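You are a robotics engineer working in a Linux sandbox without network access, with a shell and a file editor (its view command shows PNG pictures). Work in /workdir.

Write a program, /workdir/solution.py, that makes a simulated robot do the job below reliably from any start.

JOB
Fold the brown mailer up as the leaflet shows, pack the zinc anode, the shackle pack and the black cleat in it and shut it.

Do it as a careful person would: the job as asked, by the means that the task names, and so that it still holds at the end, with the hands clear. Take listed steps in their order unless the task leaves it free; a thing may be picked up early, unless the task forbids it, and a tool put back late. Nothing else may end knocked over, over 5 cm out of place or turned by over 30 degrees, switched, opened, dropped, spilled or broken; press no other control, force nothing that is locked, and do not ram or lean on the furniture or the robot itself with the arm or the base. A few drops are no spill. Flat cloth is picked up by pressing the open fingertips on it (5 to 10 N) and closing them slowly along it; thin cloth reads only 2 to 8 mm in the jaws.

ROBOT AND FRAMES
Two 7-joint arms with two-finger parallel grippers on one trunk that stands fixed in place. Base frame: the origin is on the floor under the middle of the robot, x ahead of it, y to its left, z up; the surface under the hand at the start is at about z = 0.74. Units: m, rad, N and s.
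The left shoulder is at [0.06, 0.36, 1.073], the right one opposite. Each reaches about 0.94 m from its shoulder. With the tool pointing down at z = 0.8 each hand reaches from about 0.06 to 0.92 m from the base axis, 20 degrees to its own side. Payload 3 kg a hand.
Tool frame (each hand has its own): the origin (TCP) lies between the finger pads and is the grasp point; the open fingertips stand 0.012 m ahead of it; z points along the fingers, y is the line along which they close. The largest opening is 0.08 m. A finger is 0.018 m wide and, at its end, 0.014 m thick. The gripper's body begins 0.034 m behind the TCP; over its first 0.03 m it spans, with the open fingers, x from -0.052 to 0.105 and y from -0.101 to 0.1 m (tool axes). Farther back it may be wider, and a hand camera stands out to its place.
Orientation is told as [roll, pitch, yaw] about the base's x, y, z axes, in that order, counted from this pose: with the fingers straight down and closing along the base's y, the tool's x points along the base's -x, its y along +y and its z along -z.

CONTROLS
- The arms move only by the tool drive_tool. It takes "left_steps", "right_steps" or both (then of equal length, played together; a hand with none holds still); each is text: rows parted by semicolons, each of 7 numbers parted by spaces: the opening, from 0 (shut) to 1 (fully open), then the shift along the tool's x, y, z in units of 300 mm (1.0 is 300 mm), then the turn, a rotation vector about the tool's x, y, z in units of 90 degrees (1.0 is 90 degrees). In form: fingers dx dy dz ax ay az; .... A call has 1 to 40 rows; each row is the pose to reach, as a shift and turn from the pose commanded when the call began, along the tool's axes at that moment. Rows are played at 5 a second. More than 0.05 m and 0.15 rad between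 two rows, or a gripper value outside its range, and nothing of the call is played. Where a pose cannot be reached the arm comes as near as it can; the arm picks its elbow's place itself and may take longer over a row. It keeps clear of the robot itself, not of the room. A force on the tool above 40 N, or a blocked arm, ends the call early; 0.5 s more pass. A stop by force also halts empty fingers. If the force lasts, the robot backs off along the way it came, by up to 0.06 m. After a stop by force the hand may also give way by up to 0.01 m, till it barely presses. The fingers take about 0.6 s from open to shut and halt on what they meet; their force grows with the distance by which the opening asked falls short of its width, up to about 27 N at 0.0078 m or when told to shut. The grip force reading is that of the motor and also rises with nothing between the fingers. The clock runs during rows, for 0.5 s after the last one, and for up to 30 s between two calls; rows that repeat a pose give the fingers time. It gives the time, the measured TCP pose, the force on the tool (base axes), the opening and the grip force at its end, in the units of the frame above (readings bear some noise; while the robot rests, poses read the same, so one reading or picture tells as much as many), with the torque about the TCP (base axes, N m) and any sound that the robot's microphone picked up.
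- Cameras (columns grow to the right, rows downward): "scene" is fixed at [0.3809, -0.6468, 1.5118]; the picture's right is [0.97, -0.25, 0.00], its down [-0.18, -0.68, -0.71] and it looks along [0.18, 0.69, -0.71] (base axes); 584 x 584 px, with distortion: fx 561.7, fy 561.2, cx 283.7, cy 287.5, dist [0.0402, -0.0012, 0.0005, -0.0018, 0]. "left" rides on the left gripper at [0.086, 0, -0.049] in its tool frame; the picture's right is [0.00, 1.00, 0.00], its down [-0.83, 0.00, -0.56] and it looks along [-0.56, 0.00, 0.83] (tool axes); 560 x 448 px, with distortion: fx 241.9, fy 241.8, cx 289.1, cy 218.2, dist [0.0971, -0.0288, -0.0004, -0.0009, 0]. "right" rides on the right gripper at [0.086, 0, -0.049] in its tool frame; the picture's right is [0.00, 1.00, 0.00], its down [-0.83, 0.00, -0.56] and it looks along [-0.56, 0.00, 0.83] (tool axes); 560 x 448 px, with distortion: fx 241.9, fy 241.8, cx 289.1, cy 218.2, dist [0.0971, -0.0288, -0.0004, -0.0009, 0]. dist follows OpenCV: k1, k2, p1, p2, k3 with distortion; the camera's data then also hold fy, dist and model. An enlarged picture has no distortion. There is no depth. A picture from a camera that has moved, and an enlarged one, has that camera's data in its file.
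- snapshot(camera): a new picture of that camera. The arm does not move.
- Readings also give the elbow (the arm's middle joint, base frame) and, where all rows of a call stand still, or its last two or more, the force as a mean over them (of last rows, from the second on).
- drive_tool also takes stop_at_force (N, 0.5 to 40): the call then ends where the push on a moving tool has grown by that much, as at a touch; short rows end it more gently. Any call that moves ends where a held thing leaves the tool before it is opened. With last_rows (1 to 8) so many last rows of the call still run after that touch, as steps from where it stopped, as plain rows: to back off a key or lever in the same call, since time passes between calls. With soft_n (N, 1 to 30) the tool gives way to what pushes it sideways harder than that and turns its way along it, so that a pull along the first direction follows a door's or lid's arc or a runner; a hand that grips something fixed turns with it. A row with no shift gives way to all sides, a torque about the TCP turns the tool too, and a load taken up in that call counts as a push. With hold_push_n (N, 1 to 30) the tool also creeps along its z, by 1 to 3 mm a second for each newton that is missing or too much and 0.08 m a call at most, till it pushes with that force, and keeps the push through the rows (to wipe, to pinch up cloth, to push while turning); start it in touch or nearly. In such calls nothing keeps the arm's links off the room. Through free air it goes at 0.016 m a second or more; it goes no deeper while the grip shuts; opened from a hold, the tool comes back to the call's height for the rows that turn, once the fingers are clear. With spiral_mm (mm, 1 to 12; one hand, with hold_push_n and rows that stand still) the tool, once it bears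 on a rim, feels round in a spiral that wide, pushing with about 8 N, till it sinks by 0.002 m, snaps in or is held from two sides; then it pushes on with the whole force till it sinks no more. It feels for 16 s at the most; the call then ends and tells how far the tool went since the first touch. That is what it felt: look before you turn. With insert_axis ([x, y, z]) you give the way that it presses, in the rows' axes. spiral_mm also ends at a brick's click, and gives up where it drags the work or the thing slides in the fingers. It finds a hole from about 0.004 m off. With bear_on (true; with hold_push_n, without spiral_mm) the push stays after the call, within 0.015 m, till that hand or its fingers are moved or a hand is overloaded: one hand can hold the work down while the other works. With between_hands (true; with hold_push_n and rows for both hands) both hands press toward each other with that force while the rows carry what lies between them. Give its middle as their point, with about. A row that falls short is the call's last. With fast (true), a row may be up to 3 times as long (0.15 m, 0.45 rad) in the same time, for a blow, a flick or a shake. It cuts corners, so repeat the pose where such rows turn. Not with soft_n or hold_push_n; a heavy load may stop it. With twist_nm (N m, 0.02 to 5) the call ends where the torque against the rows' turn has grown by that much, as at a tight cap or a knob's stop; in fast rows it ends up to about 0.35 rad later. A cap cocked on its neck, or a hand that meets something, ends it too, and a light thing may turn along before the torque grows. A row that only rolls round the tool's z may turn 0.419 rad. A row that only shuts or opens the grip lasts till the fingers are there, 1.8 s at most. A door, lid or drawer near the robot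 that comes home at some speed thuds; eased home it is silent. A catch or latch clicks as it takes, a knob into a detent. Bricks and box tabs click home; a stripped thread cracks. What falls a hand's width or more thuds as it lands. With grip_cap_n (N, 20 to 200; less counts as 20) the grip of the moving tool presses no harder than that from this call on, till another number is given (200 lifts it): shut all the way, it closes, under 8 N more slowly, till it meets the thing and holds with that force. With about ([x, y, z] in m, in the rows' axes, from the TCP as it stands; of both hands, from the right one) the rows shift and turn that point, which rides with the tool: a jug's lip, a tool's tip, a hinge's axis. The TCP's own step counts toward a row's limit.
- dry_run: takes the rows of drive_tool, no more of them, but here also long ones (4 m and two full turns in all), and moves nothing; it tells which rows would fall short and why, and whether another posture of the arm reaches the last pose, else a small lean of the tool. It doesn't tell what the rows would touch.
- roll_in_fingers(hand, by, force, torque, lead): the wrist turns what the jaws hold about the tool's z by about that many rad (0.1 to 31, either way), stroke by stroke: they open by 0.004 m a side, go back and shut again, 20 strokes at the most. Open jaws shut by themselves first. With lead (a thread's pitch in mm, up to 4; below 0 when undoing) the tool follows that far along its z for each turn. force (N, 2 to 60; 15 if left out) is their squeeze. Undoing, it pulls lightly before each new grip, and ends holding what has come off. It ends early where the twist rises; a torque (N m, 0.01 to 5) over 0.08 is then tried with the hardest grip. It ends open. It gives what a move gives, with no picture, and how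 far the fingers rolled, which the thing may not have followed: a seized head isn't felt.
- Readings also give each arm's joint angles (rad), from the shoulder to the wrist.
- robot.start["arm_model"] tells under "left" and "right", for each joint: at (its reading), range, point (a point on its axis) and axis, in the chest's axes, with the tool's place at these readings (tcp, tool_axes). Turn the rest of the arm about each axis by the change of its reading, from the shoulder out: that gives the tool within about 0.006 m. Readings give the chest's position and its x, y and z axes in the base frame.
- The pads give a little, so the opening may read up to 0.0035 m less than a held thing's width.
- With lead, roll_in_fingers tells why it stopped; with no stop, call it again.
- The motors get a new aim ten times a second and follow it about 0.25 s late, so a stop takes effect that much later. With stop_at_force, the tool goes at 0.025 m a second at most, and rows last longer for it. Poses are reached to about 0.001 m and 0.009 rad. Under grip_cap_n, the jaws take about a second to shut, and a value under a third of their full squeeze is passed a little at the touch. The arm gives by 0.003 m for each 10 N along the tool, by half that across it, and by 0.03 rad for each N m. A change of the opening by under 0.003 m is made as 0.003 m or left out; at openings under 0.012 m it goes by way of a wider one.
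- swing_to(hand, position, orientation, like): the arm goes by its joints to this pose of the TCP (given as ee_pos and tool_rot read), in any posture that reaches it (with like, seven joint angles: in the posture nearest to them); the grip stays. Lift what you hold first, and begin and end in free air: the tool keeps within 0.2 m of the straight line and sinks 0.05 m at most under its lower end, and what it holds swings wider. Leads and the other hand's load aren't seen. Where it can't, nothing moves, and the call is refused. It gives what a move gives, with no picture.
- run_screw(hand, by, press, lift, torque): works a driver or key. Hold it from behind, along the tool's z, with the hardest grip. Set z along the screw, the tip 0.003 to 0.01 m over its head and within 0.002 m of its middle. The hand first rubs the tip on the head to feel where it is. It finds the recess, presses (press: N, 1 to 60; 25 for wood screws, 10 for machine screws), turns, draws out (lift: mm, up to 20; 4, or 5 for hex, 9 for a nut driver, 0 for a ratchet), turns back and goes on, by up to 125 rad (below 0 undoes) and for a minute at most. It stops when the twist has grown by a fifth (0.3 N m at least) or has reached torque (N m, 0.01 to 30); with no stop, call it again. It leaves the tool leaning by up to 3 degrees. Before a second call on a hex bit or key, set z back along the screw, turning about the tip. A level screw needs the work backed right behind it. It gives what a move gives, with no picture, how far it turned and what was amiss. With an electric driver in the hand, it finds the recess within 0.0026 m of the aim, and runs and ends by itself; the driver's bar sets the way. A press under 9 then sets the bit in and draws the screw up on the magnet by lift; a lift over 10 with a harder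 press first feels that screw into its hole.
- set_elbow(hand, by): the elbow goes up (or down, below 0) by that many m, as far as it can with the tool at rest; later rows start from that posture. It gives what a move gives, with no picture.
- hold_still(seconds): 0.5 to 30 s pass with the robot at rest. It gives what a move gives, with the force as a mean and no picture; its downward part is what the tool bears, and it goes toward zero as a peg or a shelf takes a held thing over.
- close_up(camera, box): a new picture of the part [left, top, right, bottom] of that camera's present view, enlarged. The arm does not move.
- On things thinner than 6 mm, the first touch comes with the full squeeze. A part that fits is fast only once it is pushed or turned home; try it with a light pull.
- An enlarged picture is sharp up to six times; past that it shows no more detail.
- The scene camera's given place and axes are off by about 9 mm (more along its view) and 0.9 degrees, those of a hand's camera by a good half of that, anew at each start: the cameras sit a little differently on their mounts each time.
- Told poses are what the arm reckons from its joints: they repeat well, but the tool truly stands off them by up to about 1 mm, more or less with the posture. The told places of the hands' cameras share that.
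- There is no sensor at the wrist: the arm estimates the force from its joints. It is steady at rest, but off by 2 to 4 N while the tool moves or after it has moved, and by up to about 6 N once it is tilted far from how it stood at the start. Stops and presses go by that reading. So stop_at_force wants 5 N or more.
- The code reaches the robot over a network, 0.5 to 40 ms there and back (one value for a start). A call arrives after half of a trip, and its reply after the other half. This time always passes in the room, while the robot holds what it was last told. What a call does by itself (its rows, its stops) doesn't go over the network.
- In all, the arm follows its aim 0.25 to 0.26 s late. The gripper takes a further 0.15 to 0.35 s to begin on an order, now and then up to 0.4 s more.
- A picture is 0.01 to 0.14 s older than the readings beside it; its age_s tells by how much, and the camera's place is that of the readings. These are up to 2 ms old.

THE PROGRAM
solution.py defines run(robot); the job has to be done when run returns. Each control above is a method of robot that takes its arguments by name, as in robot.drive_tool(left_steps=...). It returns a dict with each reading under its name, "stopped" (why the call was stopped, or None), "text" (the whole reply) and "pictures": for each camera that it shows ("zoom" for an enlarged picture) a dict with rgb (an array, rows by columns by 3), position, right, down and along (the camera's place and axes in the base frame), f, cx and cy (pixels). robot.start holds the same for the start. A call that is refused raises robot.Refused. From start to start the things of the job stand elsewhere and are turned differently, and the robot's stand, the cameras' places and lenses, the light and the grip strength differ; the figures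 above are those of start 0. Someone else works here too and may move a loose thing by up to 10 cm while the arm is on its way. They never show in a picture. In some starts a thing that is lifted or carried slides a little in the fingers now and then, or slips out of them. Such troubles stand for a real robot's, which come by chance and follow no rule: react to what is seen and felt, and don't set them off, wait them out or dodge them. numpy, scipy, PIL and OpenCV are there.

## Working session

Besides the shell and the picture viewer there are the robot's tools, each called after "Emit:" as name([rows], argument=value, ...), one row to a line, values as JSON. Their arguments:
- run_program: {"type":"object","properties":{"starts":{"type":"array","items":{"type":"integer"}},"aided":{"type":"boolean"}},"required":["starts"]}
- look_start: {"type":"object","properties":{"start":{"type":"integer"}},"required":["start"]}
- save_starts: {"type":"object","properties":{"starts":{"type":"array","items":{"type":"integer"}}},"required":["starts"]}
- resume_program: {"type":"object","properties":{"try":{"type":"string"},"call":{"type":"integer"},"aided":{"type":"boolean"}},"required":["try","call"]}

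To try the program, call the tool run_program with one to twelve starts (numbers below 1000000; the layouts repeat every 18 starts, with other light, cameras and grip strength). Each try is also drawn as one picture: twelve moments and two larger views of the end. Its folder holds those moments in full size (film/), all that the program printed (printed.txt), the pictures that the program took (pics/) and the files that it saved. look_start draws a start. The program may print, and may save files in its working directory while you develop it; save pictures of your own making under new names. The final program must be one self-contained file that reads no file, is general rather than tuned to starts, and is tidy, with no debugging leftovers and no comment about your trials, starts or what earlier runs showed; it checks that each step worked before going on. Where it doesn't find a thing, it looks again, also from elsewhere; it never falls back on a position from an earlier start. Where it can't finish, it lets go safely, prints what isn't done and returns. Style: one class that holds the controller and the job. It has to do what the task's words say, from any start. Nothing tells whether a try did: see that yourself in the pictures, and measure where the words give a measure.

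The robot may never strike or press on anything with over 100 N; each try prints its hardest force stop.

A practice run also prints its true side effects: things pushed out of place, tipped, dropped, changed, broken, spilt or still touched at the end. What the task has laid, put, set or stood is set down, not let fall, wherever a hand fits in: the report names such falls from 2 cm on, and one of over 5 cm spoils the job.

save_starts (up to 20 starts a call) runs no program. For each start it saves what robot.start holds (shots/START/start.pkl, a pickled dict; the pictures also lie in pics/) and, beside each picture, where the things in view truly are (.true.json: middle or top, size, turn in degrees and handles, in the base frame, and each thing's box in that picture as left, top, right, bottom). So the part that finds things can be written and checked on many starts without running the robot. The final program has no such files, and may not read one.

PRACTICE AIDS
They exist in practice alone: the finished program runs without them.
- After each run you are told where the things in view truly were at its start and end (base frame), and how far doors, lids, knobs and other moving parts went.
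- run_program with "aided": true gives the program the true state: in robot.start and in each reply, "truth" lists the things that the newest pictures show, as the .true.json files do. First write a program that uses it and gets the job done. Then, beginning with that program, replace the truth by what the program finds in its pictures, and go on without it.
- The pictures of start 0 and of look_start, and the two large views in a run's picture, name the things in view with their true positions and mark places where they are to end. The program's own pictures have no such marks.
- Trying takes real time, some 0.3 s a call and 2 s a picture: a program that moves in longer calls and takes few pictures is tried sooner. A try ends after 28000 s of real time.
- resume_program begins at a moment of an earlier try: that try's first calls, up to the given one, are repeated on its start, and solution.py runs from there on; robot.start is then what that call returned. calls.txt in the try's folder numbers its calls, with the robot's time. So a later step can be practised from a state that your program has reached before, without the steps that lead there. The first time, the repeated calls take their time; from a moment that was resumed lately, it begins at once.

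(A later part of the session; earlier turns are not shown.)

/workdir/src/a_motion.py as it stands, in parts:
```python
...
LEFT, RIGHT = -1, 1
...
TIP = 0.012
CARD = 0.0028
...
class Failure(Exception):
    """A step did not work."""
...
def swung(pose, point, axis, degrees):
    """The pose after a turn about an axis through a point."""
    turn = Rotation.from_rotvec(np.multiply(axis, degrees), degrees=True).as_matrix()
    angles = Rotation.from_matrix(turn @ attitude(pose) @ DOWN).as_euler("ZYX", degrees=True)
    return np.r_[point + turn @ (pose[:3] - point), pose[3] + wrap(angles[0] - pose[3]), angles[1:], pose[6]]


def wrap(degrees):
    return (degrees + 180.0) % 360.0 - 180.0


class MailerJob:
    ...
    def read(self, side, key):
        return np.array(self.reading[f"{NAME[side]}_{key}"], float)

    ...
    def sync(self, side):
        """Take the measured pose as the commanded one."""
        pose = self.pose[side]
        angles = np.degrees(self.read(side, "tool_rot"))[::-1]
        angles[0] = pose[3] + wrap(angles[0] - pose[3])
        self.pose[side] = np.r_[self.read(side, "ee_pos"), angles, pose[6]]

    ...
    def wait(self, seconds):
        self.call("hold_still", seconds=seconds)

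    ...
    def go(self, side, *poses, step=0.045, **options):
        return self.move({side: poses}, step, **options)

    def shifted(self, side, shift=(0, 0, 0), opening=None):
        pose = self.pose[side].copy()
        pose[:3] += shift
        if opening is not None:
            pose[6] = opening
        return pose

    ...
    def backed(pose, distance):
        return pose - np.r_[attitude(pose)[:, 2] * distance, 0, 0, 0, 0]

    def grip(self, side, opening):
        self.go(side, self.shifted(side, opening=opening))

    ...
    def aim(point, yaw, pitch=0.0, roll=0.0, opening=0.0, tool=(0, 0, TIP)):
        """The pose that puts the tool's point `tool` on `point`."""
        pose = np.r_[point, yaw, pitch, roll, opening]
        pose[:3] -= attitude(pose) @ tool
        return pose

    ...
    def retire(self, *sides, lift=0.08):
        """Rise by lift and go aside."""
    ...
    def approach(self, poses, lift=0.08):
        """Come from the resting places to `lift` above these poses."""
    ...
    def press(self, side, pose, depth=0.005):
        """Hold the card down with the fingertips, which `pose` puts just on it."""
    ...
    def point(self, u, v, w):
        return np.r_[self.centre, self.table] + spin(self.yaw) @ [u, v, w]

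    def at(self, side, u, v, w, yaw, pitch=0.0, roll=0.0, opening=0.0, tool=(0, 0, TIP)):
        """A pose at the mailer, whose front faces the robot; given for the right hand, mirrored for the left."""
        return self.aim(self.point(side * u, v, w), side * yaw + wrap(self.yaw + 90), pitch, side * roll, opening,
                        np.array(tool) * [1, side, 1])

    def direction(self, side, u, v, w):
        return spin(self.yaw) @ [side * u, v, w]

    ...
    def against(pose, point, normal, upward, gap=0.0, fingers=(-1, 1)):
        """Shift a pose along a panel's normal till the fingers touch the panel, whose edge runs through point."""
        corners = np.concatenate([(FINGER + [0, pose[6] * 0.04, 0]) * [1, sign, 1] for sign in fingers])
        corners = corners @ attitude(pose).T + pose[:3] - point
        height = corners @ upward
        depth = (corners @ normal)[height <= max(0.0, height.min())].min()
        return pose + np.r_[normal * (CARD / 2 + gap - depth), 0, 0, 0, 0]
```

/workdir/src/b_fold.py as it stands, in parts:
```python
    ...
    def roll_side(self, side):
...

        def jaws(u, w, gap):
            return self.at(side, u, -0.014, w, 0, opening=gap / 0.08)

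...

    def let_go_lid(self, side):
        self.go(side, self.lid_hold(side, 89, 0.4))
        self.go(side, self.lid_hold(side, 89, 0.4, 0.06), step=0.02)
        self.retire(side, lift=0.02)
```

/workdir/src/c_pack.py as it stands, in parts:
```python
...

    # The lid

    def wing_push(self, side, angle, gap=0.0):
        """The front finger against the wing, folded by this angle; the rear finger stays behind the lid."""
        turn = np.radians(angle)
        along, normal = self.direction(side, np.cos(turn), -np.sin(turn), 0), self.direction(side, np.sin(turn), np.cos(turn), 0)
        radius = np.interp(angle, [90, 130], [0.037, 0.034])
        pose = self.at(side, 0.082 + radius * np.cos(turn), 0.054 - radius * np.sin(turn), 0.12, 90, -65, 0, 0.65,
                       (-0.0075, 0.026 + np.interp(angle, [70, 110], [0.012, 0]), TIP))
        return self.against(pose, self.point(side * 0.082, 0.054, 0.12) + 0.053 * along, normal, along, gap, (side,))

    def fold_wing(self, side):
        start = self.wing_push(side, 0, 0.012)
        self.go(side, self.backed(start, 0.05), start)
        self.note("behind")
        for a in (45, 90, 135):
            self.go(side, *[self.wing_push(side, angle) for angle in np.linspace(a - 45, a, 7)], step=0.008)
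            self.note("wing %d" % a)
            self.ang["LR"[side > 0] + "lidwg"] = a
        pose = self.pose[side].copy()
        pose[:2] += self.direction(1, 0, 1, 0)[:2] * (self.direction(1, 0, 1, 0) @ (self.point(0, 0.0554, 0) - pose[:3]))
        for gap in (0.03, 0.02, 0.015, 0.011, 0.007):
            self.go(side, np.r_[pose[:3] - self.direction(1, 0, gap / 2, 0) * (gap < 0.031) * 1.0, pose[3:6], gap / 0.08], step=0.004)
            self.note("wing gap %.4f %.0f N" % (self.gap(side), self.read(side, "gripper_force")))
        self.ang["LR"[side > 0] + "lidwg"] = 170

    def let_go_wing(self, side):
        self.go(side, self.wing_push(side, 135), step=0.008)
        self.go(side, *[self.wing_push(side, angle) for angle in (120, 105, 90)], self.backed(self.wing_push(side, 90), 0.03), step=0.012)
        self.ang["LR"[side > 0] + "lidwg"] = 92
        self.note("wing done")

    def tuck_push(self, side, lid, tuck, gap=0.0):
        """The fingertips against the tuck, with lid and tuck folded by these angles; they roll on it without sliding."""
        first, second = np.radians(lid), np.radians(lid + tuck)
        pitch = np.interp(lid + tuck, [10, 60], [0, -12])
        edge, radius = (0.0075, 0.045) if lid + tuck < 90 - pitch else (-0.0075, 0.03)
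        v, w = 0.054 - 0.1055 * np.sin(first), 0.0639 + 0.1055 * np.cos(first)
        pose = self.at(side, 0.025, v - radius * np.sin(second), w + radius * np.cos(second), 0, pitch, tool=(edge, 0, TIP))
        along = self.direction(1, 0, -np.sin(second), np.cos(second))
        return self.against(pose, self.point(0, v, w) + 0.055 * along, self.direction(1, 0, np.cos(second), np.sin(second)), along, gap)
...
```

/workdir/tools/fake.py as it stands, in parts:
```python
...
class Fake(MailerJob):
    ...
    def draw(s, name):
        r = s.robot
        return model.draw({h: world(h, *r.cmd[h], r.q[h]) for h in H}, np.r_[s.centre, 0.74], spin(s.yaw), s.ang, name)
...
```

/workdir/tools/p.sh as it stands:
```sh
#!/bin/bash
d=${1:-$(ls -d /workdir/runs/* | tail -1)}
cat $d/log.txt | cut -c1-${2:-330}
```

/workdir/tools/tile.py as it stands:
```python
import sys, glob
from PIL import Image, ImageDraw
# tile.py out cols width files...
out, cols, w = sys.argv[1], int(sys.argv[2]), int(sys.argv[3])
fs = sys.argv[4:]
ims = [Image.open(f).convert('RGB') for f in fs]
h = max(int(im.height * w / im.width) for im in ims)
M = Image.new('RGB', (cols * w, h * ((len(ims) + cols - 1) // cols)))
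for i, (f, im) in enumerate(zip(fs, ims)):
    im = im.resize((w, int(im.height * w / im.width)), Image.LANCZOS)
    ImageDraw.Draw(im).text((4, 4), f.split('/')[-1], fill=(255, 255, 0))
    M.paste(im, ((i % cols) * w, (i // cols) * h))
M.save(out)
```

```bash
cd /workdir; bash tools/p.sh "" 250
```

```text
#6 located t408 LFe=90 Liw=96 Low=90 Lwt=84 RBe=80 RFe=85 | d(1 -0 0) 0 t0 | l(-1 1 1) r(-0 -0 0)
#10 held t417 Bw=89 Fw=89 LBe=90 LFe=90 Liw=96 Low=90 Lwt=84 RBe=80 RFe=85 | d(0 1 1) 0 t0 | l(-0 0 1) r(-1 -1 -1)
#11 tilted t419 Bw=89 Fw=90 LBe=90 LFe=90 Liw=96 Low=90 Lwt=84 RBe=80 RFe=85 | d(-1 6 23) 0 t23 | l(-2 -1 0) r(-1 -1 -1)
#14 under t424 Bw=89 Fw=90 LBe=90 LFe=90 Liw=95 Low=90 Lwt=84 | d(-3 6 23) 0 t23 | l(-1 5 2) r(-1 -7 -1)
#15 flap 40 t426 Bw=89 Fw=91 LBe=90 LFe=90 Liw=95 Low=90 Lwt=84 RFe=85 Riw=13 Row=23 Rwt=14 | d(-1 5 22) -1 t23 | l(-2 2 1) r(-2 -3 -1)
#16 level t429 Bw=88 Fw=89 LBe=90 LFe=90 Liw=95 Low=90 Lwt=84 RBe=82 RFe=85 Riw=8 Row=34 Rwt=10 | d(-2 2 1) 1 t0 | l(1 1 3) r(-4 -2 -1)
#17 flap 70 t431 Fw=89 LBe=90 LFe=90 Liw=95 Low=90 Lwt=84 RBe=87 RFe=87 Riw=7 Row=63 Rwt=9 | d(-1 1 1) 0 t0 | l(-0 1 1) r(-1 -1 -1)
#18 turned t436 Fw=90 LBe=90 LFe=90 Liw=95 Low=90 Lwt=84 RBe=89 RFe=89 Riw=5 Row=85 Rwt=6 | d(-1 1 1) 0 t0 | l(-1 0 1) r(-2 -1 0)
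#19 rolled t444 Fw=90 LBe=90 LFe=90 Liw=95 Low=90 Lwt=84 RBe=90 RFe=90 Riw=61 Row=90 Rwt=99 | d(0 0 1) 0 t0 | l(-1 1 0) r(-3 1 2)
#20 closed t446 Fw=90 LBe=90 LFe=90 Liw=95 Low=90 Lwt=84 RBe=89 RFe=90 Riw=102 Row=89 Rwt=72 | d(1 -1 0) 0 t0 | l(-2 -4 1) r(-1 4 2)
#21 off right [0.9 0.9 5.7] [-0.2  1.8  9.9]
#21 seated t448 Fw=90 LBe=90 LFe=90 Liw=95 Low=90 Lwt=84 RBe=90 RFe=90 Riw=107 Row=90 Rwt=70 | d(1 -1 0) 0 t0 | l(-2 -3 1) r(-0 2 10)
#22 !! stopped in row 10 (right hand): the held thing left the tool; the commanded pose is now the measured one  
#23 off right [0.4 1.2 4.9] [-5.6 -0.1 10.9]
#23 off right [0.4 1.2 4.9] [-5.6 -0.1 10.9]
#23 seated t452 Fw=90 LBe=90 LFe=90 Liw=95 Low=90 Lwt=84 RBe=90 RFe=90 Riw=108 Row=90 Rwt=70 | d(3 -2 0) -1 t0 | l(-1 -1 0) r(-6 -0 11)
#24 off right [ 0.6 -0.8  5.1] [-4.3 -5.8 13.5]
#24 seated t455 Fw=90 LBe=90 LFe=90 Liw=95 Low=90 Lwt=84 RBe=90 RFe=90 Riw=109 Row=90 Rwt=69 | d(1 -2 1) -1 t0 | l(-2 4 1) r(-4 -6 14)
#27 side done t459 Bw=88 Fw=90 LBe=90 LFe=90 Liw=95 Low=90 Lwt=84 RBe=85 RFe=87 Riw=64 Row=51 | d(2 -1 1) 0 t0 | l(-0 -1 1) r(-1 1 -2)
#31 located t465 LFe=90 Liw=95 Low=90 Lwt=84 RBe=85 RFe=87 Riw=64 Row=51 Rwt=53 | d(2 -1 0) 0 t0 | l(-0 -1 -1) r(-2 0 0)
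#35 gripped 0.0328 t472 Bw=88 LBe=90 LFe=90 Liw=95 Low=90 Lwt=84 | d(0 0 0) 0 t0 | l(-1 0 2) r(-2 -0 -1)
#36 lifted 0.0328 t474 Bw=88 LBe=90 LFe=90 Liw=95 Low=90 Lwt=84 | d(0 0 0) 0 t0 | l(-0 0 -1) r(-2 0 -1)
#39 lowered 0.0328 t480 Bw=88 Fw=90 LBe=90 LFe=90 Liw=95 Low=90 Lwt=84 RBe=85 RFe=87 Riw=66 Row=50 | d(0 0 0) -1 t0 | l(-1 0 3) r(-2 0 -0)
{'name': 'zinc anode', 'centre': [0.545, 0.005, 0.751], 'size': [0.072, 0.034, 0.016], 'yaw': 0.0, 'tilt': 0, 'foot_top_z': [0.743, 0.759]}
#47 gripped 0.0392 t492 Bw=88 Fw=90 Lwt=84 RBe=85 RFe=87 Riw=64 Row=50 Rwt=54 | d(-0 -1 0) 0 t0 | l(-3 0 0) r(-2 -2 -0)
#48 lifted 0.0392 t493 Fw=90 Lwt=84 RBe=85 RFe=87 Riw=64 Row=50 Rwt=54 | d(-0 -1 0) 0 t0 | l(-2 1 0) r(-2 -0 -2)
#51 lowered 0.0392 t499 Bw=88 Fw=90 LFe=90 Liw=95 Low=90 Lwt=84 RBe=85 RFe=86 Riw=66 Row=47 Rwt=54 | d(4 -1 0) 0 t0 | l(-0 0 1) r(-5 0 5)
{'name': 'shackle pack', 'centre': [0.545, -0.039, 0.751], 'size': [0.075, 0.04, 0.016], 'yaw': 180.0, 'tilt': 0, 'foot_top_z': [0.743, 0.759]}
#59 gripped 0.0130 t512 LBe=90 LFe=90 Liw=95 Low=90 Lwt=84 | d(4 -1 0) 0 t0 | l(-1 1 1) r(-2 -0 -1)
#60 lifted 0.0130 t514 LBe=90 LFe=90 Liw=95 Low=90 Lwt=84 | d(4 -1 0) 0 t0 | l(1 1 -0) r(-1 0 -1)
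#63 lowered 0.0130 t520 Bw=88 Fw=90 LBe=90 LFe=90 Liw=95 Low=90 Lwt=84 RBe=84 RFe=86 Riw=64 Row=42 | d(4 -1 0) 0 t0 | l(-1 -0 0) r(-1 0 -1)
{'name': 'black cleat', 'centre': [0.546, 0.039, 0.751], 'size': [0.08, 0.022, 0.017], 'yaw': -179.0, 'tilt': 0, 'foot_top_z': [0.743, 0.76]}
#68 located t525 LFe=90 Liw=95 Low=90 Lwt=84 RBe=84 RFe=86 Riw=64 Row=42 Rwt=54 | d(4 -1 0) 0 t0 | l(-1 -1 1) r(-2 -1 -1)
#73 lid held t536 Bw=89 Fw=90 LBe=90 Lwt=84 RBe=84 RFe=86 Riw=64 Row=42 Rwt=54 | d(-0 -1 0) 0 t0 | l(-2 -0 0) r(-2 -1 -2)
#74 behind t537 Bw=89 LBe=90 Liw=95 Low=90 Lwt=84 RBe=84 Riw=64 Row=42 Rwt=54 | d(-0 -1 0) 0 t0 | l(-1 0 1) r(-2 1 -2)
#75 wing 45 t539 Bw=89 LBe=90 Liw=95 Low=90 Lwt=84 RBe=85 Riw=64 Rlidwg=5 Row=42 Rwt=54 | d(6 -7 1) 5 t0 | l(0 3 -0) r(-4 -2 -1)
#76 wing 90 t541 Bw=89 LBe=90 LFe=90 Liw=95 Low=90 Lwt=84 RBe=85 Riw=64 Rlidwg=5 Rwt=54 | d(6 -8 1) 5 t0 | l(2 3 2) r(-4 -2 0)
#77 wing 135 t543 Bw=89 LBe=90 LFe=90 Liw=95 Low=90 Lwt=84 RBe=85 Riw=64 Rlidwg=2 Rwt=54 | d(2 -3 1) 2 t0 | l(-2 2 2) r(-2 -4 -0)
#78 wing gap 0.0302 2 N t545 Bw=89 LBe=90 LFe=90 Liw=95 Low=90 Lwt=84 RBe=85 Riw=64 Rwt=54 | d(-0 -1 1) 0 t0 | l(0 1 2) r(-2 -2 -1)
#79 wing gap 0.0180 1 N t546 Bw=89 LBe=90 LFe=90 Liw=95 Low=90 Lwt=84 RBe=85 Riw=64 Rwt=54 | d(1 -2 0) 1 t0 | l(-2 0 1) r(-4 -2 -2)
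#80 wing gap 0.0155 1 N t547 Bw=89 LBe=90 LFe=90 Liw=95 Low=90 Lwt=84 RBe=85 Riw=64 Rwt=54 | d(1 -1 0) 0 t0 | l(-2 2 2) r(-3 -2 -0)
#81 wing gap 0.0108 1 N t548 Bw=89 LBe=90 LFe=90 Liw=95 Low=90 Lwt=84 RBe=85 Riw=64 Rwt=54 | d(1 -2 0) 1 t0 | l(-4 2 1) r(-2 -2 -2)
#82 wing gap 0.0072 2 N t550 Bw=89 LBe=90 LFe=90 Liw=95 Low=90 Lwt=84 RBe=85 Riw=64 Rwt=54 | d(1 -1 0) 1 t0 | l(-3 1 1) r(-3 -1 -2)
#85 behind t553 Bw=89 LBe=90 LFe=90 Liw=95 Low=90 Lwt=84 RBe=85 Riw=64 Rwt=54 | d(1 -1 0) 0 t0 | l(-3 -2 1) r(-2 -2 -1)
#86 wing 45 t555 Bw=89 LBe=90 Liw=95 Low=90 Lwt=84 RBe=85 Riw=64 Rlidwg=10 Rwt=54 | d(-7 -11 0) -7 t0 | l(-4 1 0) r(-0 -3 -1)
#87 wing 90 t558 Bw=89 LBe=90 LFe=90 Liw=95 Low=90 Lwt=84 lid=-3 RBe=85 Riw=64 Rlidwg=9 | d(-19 -22 0) -16 t0 | l(-4 5 0) r(1 -9 -1)
#88 off right [  0.2 -13.5   0. ] [ -7.2 -28.2   1.2]
#88 wing 135 t560 Bw=89 LBe=90 LFe=90 Liw=95 Low=90 Lwt=84 lid=-3 RBe=84 Riw=64 Rlidwg=10 | d(-31 -18 0) -15 t0 | l(2 25 2) r(-7 -28 1)
#89 off right [ 2.2 -9.8  1.4] [ -1.4 -20.2   2.1]
#89 wing gap 0.0292 0 N t561 Bw=89 LBe=90 LFe=90 Liw=95 Low=90 Lwt=84 lid=-3 RBe=84 Riw=64 Rlidwg=24 | d(-29 -20 0) -16 t0 | l(0 20 2) r(-1 -20 2)
#90 off right [ 0.1 -8.7  1.8] [ -6.4 -19.7   6.2]
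#90 wing gap 0.0198 0 N t562 Bw=87 LBe=90 LFe=90 Liw=95 Low=90 Lwt=84 lid=-2 RBe=83 Riw=64 Rlidwg=30 | d(-27 -23 2) -14 t2 | l(0 21 2) r(-6 -20 6)
#91 off right [-0.1 -2.5 -0.2] [-1.5 -7.2  0.1]
#91 wing gap 0.0144 0 N t563 Bw=87 LBe=90 LFe=90 Liw=95 Low=90 Lwt=84 lid=-2 RBe=83 Riw=64 Rlidwg=53 | d(-17 -22 0) -12 t0 | l(-2 7 1) r(-2 -7 0)
#92 wing gap 0.0115 0 N t564 Bw=87 LBe=90 LFe=90 Liw=95 Low=90 Lwt=84 lid=-2 RBe=83 Riw=64 Rlidwg=58 | d(-14 -22 0) -12 t0 | l(-3 5 0) r(-3 -4 -1)
#93 wing gap 0.0068 0 N t566 Bw=87 LBe=90 LFe=90 Liw=95 Low=90 Lwt=84 lid=-2 RBe=83 Riw=64 Rlidwg=61 | d(-12 -20 0) -10 t0 | l(-1 2 1) r(-4 -4 -3)
#96 wing done t575 Bw=87 LBe=90 Liw=95 Low=90 Lwt=84 lid=-2 RBe=83 Riw=64 Rlidwg=37 Rwt=54 | d(-7 -16 0) -8 t0 | l(-3 0 0) r(-2 0 -2)
#101 tuck 38 t586 Bw=88 Fw=90 LBe=90 LFe=90 Liw=95 Low=90 Lwt=84 lid=7 RBe=84 Riw=64 Rlidwg=33 tuck=10 | d(-5 -9 0) -8 t0 | l(-4 -1 0) r(3 1 3)
#102 off right [-0.   1.7  6. ] [-0.8  0.8 10.5]
#102 tuck 76 t588 Bw=89 Fw=90 LBe=90 LFe=90 Liw=95 Low=90 Lwt=84 lid=11 RBe=84 Riw=65 Rlidwg=32 tuck=36 | d(-5 -7 0) -9 t0 | l(-5 -1 2) r(-1 1 10)
#103 off right [0.3 1.7 9.4] [-2.4  1.2 15.2]
#103 tuck 113 t590 Bw=89 Fw=90 LBe=90 LFe=90 Liw=95 Low=90 Lwt=84 lid=7 RBe=84 Riw=64 Rlidwg=32 tuck=99 | d(-5 -7 0) -9 t0 | l(-1 -2 1) r(-2 1 15)
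#105 wing done t593 Bw=89 Fw=90 LBe=90 LFe=90 Liw=95 Low=90 Lwt=84 lid=7 RBe=84 Riw=64 Rlidwg=32 tuck=99 | d(-5 -7 1) -9 t0 | l(-0 -1 2) r(-2 0 15)
#108 off right [-1.1  4.3 10.4] [-4.3  2.7 17.1]
#108 lid 10 t597 Bw=89 Fw=90 Liw=95 Lwt=84 lid=17 RBe=84 RFe=86 Riw=65 Rlidwg=32 Row=43 Rwt=55 tuck=103 | d(-5 -7 1) -9 t0 | l(-1 0 1) r(-4 3 17)
#109 off right [-1.   1.6  4.2] [-5.2  0.3  7.1]
#109 lid 20 t598 Bw=88 Fw=90 Liw=95 Lwt=84 lid=37 RBe=84 RFe=86 Riw=66 Rlidwg=27 Row=43 Rwt=56 tuck=86 | d(2 8 0) -5 t0 | l(-1 0 1) r(-5 0 7)
#110 off right [-0.8  1.2  2.3] [-2.4  0.1  2.5]
#110 lid 30 t599 Bw=88 Fw=90 Liw=95 Lwt=84 lid=48 RBe=84 RFe=86 Riw=66 Rlidwg=17 Row=43 Rwt=56 tuck=73 | d(3 11 0) -4 t0 | l(-1 0 1) r(-2 0 2)
#111 lid 40 t600 Bw=88 Fw=90 LFe=90 Lwt=84 lid=57 RBe=84 RFe=86 Riw=68 Rlidwg=12 Row=43 Rwt=54 tuck=68 | d(4 12 0) -4 t0 | l(-1 0 1) r(-2 2 3)
#112 off right [-0.4  0.9  2.7] [-1.9  0.7  4.9]
#112 lid 50 t601 Bw=88 Fw=90 LFe=90 Lwt=84 lid=62 RBe=85 RFe=86 Riw=87 Rlidwg=10 Row=45 Rwt=35 tuck=76 | d(4 12 0) -4 t0 | l(-1 0 1) r(-2 1 5)
#113 lid 60 t602 Bw=88 Fw=90 LFe=90 Lwt=84 lid=62 RBe=86 RFe=86 Riw=80 Rlidwg=11 Row=45 Rwt=42 tuck=87 | d(4 13 0) -4 t0 | l(-1 0 1) r(-2 -1 2)
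#114 lid 70 t604 Bw=87 Fw=90 LFe=90 Lwt=84 lid=62 RBe=87 RFe=86 Riw=78 Rlidwg=12 Row=44 Rwt=44 tuck=94 | d(5 14 0) -4 t0 | l(-1 0 1) r(-3 -1 1)
#115 tuck let go t605 Fw=90 LFe=90 Liw=95 Lwt=84 lid=43 RBe=84 RFe=86 Riw=72 Rlidwg=21 Row=44 Rwt=50 tuck=66 | d(5 15 0) -4 t0 | l(-1 0 2) r(0 0 -0)
#117 shut 70 t608 Bw=87 Fw=90 LFe=90 Liw=95 Low=90 Lwt=84 lid=33 RBe=83 RFe=86 Riw=68 Rlidwg=22 tuck=78 | d(1 25 0) -4 t0 | l(-2 0 -1) r(-2 -0 1)
#118 shut 80 t609 Bw=87 Fw=90 LBe=90 LFe=90 Liw=95 Low=90 Lwt=84 lid=44 RFe=86 Riw=67 Rlidwg=21 tuck=71 | d(2 38 0) -1 t0 | l(-2 0 -1) r(-2 -2 3)
#119 shut 86 t610 Bw=88 Fw=90 LBe=90 LFe=90 Liw=95 Low=90 Lwt=84 lid=50 RFe=86 Riw=67 Rlidwg=17 tuck=72 | d(1 44 0) 0 t0 | l(-2 0 -1) r(-4 -0 3)
#120 shut 91 t611 Bw=88 Fw=90 LFe=90 Liw=95 Low=90 Lwt=84 lid=53 RFe=86 Riw=67 Rlidwg=15 tuck=74 | d(1 49 0) 0 t0 | l(-2 0 -1) r(-4 0 2)
#123 shut t618 LFe=90 Low=90 Lwt=84 RFe=86 Riw=66 Rlidwg=22 Row=44 Rwt=54 tuck=59 | d(1 49 0) 0 t0 | l(1 1 1) r(-2 0 -2)
#126 end t624 LFe=90 Low=90 Lwt=84 RBe=84 RFe=86 Riw=66 Rlidwg=22 Row=44 Rwt=54 tuck=59 | d(1 49 0) 0 t0 | l(-0 0 2) r(-2 0 -0)
```

```bash
cd /workdir; python3 - <<'E'
s=open('src/b_fold.py').read()
i=s.index('        def jaws(u, w, gap)'); j=s.index('    def let_go_lid')
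s=s[:i]+'''        self.seat(side)
        self.retire(side, lift=0.02)
        self.note("side done")

    def seat(self, side):
        """Close on the double wall just short of clamping it, and press it down till its two tabs click home."""
        def jaws(w, gap, u=0.0903):
            return self.at(side, u, -0.012, w, 0, opening=gap / 0.08)

        def note(tag):
            self.note("%s g%.4f z%.4f %.0fN" % (tag, self.gap(side), self.read(side, "ee_pos")[2] - 0.752, self.read(side, "gripper_force")))

        self.clicks = 0
        self.go(side, jaws(0.025, 0.02, 0.087), step=0.002)
        self.go(side, jaws(0.0275, 0), step=0.003)
        note("pinched")
        gap = 0.0101
        for attempt in range(6):
            self.go(side, jaws(0.026, 0.02))
            note("eased")
            self.grip(side, gap / 0.08)
            note("closed")
            self.go(side, jaws(0.017, gap), step=0.002)
            note("pressed")
            if self.clicks >= 2:
                break
            gap += np.clip(0.0099 - self.gap(side), -0.0006, 0.0006)
        self.grip(side, 0.035 / 0.08)
        self.sync(side)
        self.go(side, jaws(0.08, 0.035), step=0.02)
        if self.clicks < 2:
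            raise Failure("a side wall did not lock")

'''+s[j:]
open('src/b_fold.py','w').write(s)
s=open('src/c_pack.py').read()
i=s.index('    # The lid')
s=s[:i]+'''    # The lid

    def tuck_hold(self, side, opening=0.0, back=0.0):
        """The jaws on the tuck from above, across the middle, so that they are near the other hand's wing."""
        return self.at(side, -0.03, 0.054, 0.186, 90, -10, 0, opening, (0, 0, TIP + back))

    def hold_tuck(self, side):
        self.approach({side: self.tuck_hold(side, 0.6, 0.05)}, 0.0)
        self.go(side, self.tuck_hold(side, 0.6), step=0.025)
        self.grip(side, 0)
        if self.gap(side) < 0.0003:
            raise Failure("the tuck was missed")
        self.note("tuck held")

    def wing_push(self, side, angle, gap=0.0):
        """The front finger against the wing, folded by this angle; the rear finger stays behind the lid."""
        turn, edge = np.radians(angle), 0.012 * (angle < 90)
        along, normal = self.direction(side, np.cos(turn), -np.sin(turn), 0), self.direction(side, np.sin(turn), np.cos(turn), 0)
        hinge = self.point(side * 0.082, 0.054, 0.128)
        pose = self.aim(hinge + (0.034 + edge) * along, side * 90 + wrap(self.yaw + 90), -65, 0, 0.65, (-0.0075, side * (0.026 + edge), TIP))
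        return self.against(pose, hinge + 0.053 * along, normal, along, gap, (side,))

    def fold_wing(self, side):
        """Swing the wing round and squeeze it nearly flat on the lid, so that it springs back to a right angle."""
        start = self.wing_push(side, 0, 0.012)
        self.approach({side: self.backed(start, 0.04)}, 0.0)
        self.go(side, start, step=0.025)
        self.note("behind")
        for a in (45, 90, 135):
            self.go(side, *[self.wing_push(side, angle) for angle in np.linspace(a - 45, a, 7)], step=0.008)
            self.note("wing %d" % a)
            self.ang["LR"[side > 0] + "lidwg"] = a
        self.go(side, self.at(side, 0.059, 0.0554 - 0.0055, 0.128, 90, -65, 0, 0.011 / 0.08, (-0.0075, 0, TIP)))
        self.ang["LR"[side > 0] + "lidwg"] = 160
        self.wait(4)
        self.note("flat %.4f" % self.gap(side))
        self.go(side, self.wing_push(side, 135))
        self.ang["LR"[side > 0] + "lidwg"] = 92
        self.go(side, *[self.wing_push(side, angle) for angle in (120, 105, 90)], self.backed(self.wing_push(side, 90), 0.04), step=0.012)
        self.note("wing done")

    def hold_box(self, side):
        pose = self.at(side, 0.089, 0, 0.0692, 90, -40, 0, 0.65, (-0.0075, 0, TIP))
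        self.go(side, self.backed(pose, 0.03))
        self.press(side, pose, 0.004)
        self.note("box held")

    def fold_tuck(self, side):
        crease, axis = self.point(0, 0.054, 0.1694), self.direction(1, 1, 0, 0)
        self.go(side, *[swung(self.tuck_hold(side), crease, axis, angle) for angle in range(5, 86, 5)], step=0.01)
        self.ang["tuck"] = 85
        self.wait(2)
        self.note("tuck bent")
        self.go(side, *[swung(self.tuck_hold(side), crease, axis, angle) for angle in (75, 65, 55, 48)], step=0.01)
        self.ang["tuck"] = 48
        self.grip(side, 0.35)
        self.go(side, swung(self.tuck_hold(side, 0.35, 0.05), crease, axis, 48), step=0.025)
        self.note("tuck done")

    def straddle(self, side, lid, tuck, gap=0.0):
        """The open jaws across the corner between lid and tuck, holding them folded by these angles."""
        first, second = np.radians(lid), np.radians(lid + tuck)
        crease = np.array([0, 0.054 - 0.1055 * np.sin(first), 0.0639 + 0.1055 * np.cos(first)])
        along, normal = np.array([0, -np.sin(second), np.cos(second)]), np.array([0, np.cos(second), np.sin(second)])
        lean = max(lid + np.degrees(np.arcsin(0.73 * np.sin(np.radians(tuck)))) - 90, -25)
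        pose = self.at(side, *crease + 0.035 * along, 90, 0, -lean, 0.05 / 0.08, (0, 0.025, TIP))
        return self.against(pose, self.point(*crease + 0.055 * along), self.direction(1, *normal), self.direction(1, *along), gap, (side,))

    def lid_push(self, side, lid, radius):
        turn = np.radians(lid)
        return self.at(side, 0, 0.054 - radius * np.sin(turn), 0.0639 + CARD / 2 + radius * np.cos(turn), 90, 0, 0, 0.05 / 0.08, (0, -0.025, TIP))

    def lower_lid(self, side):
        start = self.straddle(side, 0, 45, 0.008)
        self.go(side, self.backed(self.straddle(side, 0, 45, 0.008), 0.04) + [-0.03, 0, 0.03, 0, 0, 0, 0], self.backed(start, 0.03))
        self.go(side, start, step=0.015)
        self.note("over tuck")
        last = 0
        for lid in (9, 18, 28, 36, 42, 48, 56, 65):
            tuck = lambda lid: np.interp(lid, [0, 18, 28, 42, 48], [45, 63, 75, 103, 110])
            self.ang.update(lid=lid, tuck=tuck(lid))
            self.go(side, *[self.straddle(side, angle, tuck(angle)) for angle in np.linspace(last, lid, 4)[1:]], step=0.007)
            last = lid
            self.note("lid %d" % lid)
        for lid, radius in ((68, 0.06), (76, 0.072), (84, 0.078), (92, 0.08)):
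            self.ang.update(lid=min(lid, 90), tuck=np.interp(lid, [68, 90], [100, 90]))
            self.go(side, self.lid_push(side, lid, radius), step=0.005)
            self.note("shut %d" % lid)
        self.wait(8)
        self.go(side, self.shifted(side, (0, 0, 0.03)), step=0.01)
        self.note("shut")

    def shut(self):
        self.hold_tuck(LEFT)
        self.fold_wing(RIGHT)
        self.grip(LEFT, 0.6)
        self.go(LEFT, self.tuck_hold(LEFT, 0.6, 0.05), step=0.025)
        self.retire(LEFT, RIGHT, lift=0.0)
        self.hold_tuck(RIGHT)
        self.fold_wing(LEFT)
        self.hold_box(LEFT)
        self.fold_tuck(RIGHT)
        self.lower_lid(RIGHT)
        self.go(LEFT, self.shifted(LEFT, (0, 0, 0.02)), step=0.005)
        self.retire(LEFT, RIGHT)
'''
open('src/c_pack.py','w').write(s)
E
cat > /tmp/t12.py <<'E'
import sys; sys.path.insert(0,'/workdir/tools')
from fake import *
for e,lane in ((0.30,0),(0.41,0.05),(0.41,-0.05)):
    d=Fake(e,lane); d.centre=np.array([0.535,lane]); d.yaw=-90
    d.ang=dict(Fw=90,Bw=90,LFe=90,RFe=90,LBe=90,RBe=90,Low=90,Lwt=90,Liw=90,Row=90,Rwt=90,Riw=90)
    d.robot.quiet=True; d.retire(LEFT,RIGHT); d.robot.quiet=False; t=d.robot.t
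    d.robot.lim=0.005
    def note(tag,joints=False):
        if tag in ('tuck bent','lid 65','over tuck') and e<0.35: d.draw('/tmp/%s.png'%tag[:3]); print(tag,d.robot.q)
    d.note=note
    print('---',e,lane); d.shut(); print(d.robot.t-t)
E
python3 /tmp/t12.py; python3 tools/tile.py /tmp/c.png 1 1260 /tmp/tuc.png /tmp/ove.png /tmp/lid.png
```

```text
--- 0.3 0
#4 shut>hold_tuck (2 rows): l.body-tuck 2@1, l.cam-tuck 4@1
#5 hold_tuck>grip (1 rows): l.body-tuck 2@0, l.cam-tuck 4@0
#7 fold_wing>approach (12 rows): r.body-leaflet 15@11
#8 shut>fold_wing (2 rows): r.body-leaflet 9@1
#9 shut>fold_wing (8 rows): r.body-leaflet 15@0
#16 shut>grip (1 rows): l.body-tuck 2@0, l.cam-tuck 4@0
#21 shut>hold_tuck (2 rows): r.body-tuck 2@1, r.cam-tuck 4@1
#22 hold_tuck>grip (1 rows): r.body-tuck 2@0, r.cam-tuck 4@0
#24 fold_wing>approach (12 rows): l.body-leaflet 15@11
#25 shut>fold_wing (2 rows): l.body-leaflet 9@1
#26 shut>fold_wing (8 rows): l.body-leaflet 15@0
#36 shut>fold_tuck (17 rows): r.body-tuck 3@0, r.cam-tuck 4@0, r.j6 39@13
tuck bent {'left': array([ 0.163,  0.462,  0.243,  2.251,  1.312,  0.557, -2.395]), 'right': array([ 2.009,  1.654, -1.184,  2.287,  0.558, -0.52 , -0.301])}
#38 shut>fold_tuck (8 rows): r.body-tuck 3@0, r.cam-tuck 4@0, r.j6 38@1
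#39 fold_tuck>grip (1 rows): r.body-tuck 2@0, r.cam-tuck 4@0
over tuck {'left': array([ 0.163,  0.462,  0.243,  2.251,  1.312,  0.557, -2.395]), 'right': array([ 0.789,  0.72 , -0.375,  1.345,  0.429,  1.535, -1.227])}
lid 65 {'left': array([ 0.163,  0.462,  0.243,  2.251,  1.312,  0.557, -2.395]), 'right': array([ 1.328,  0.517, -0.581,  2.281,  0.195,  0.201, -0.918])}
101.09999999999995
--- 0.41 0.05
#4 shut>hold_tuck (2 rows): l.body-tuck 2@1, l.cam-tuck 4@1
#5 hold_tuck>grip (1 rows): l.body-tuck 2@0, l.cam-tuck 4@0
#16 shut>grip (1 rows): l.body-tuck 2@0, l.cam-tuck 4@0
#21 shut>hold_tuck (2 rows): r.body-tuck 2@1, r.cam-tuck 4@1
#22 hold_tuck>grip (1 rows): r.body-tuck 2@0, r.cam-tuck 4@0
#36 shut>fold_tuck (17 rows): r.body-tuck 3@0, r.cam-tuck 4@0
#38 shut>fold_tuck (8 rows): r.body-tuck 3@0, r.cam-tuck 4@0
#39 fold_tuck>grip (1 rows): r.body-tuck 2@0, r.cam-tuck 4@0
100.89999999999995
--- 0.41 -0.05
#4 shut>hold_tuck (2 rows): l.body-tuck 2@1, l.cam-tuck 4@1
#5 hold_tuck>grip (1 rows): l.body-tuck 2@0, l.cam-tuck 4@0
#16 shut>grip (1 rows): l.body-tuck 2@0, l.cam-tuck 4@0
#21 shut>hold_tuck (2 rows): r.body-tuck 2@1, r.cam-tuck 4@1
#22 hold_tuck>grip (1 rows): r.body-tuck 2@0, r.cam-tuck 4@0
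#36 shut>fold_tuck (17 rows): r.body-tuck 3@0, r.cam-tuck 4@0, r.IK -25@16
#38 shut>fold_tuck (8 rows): r.IK -24@1, r.body-tuck 3@0, r.cam-tuck 4@0
#39 fold_tuck>grip (1 rows): r.body-tuck 2@0, r.cam-tuck 4@0
100.89999999999995
```

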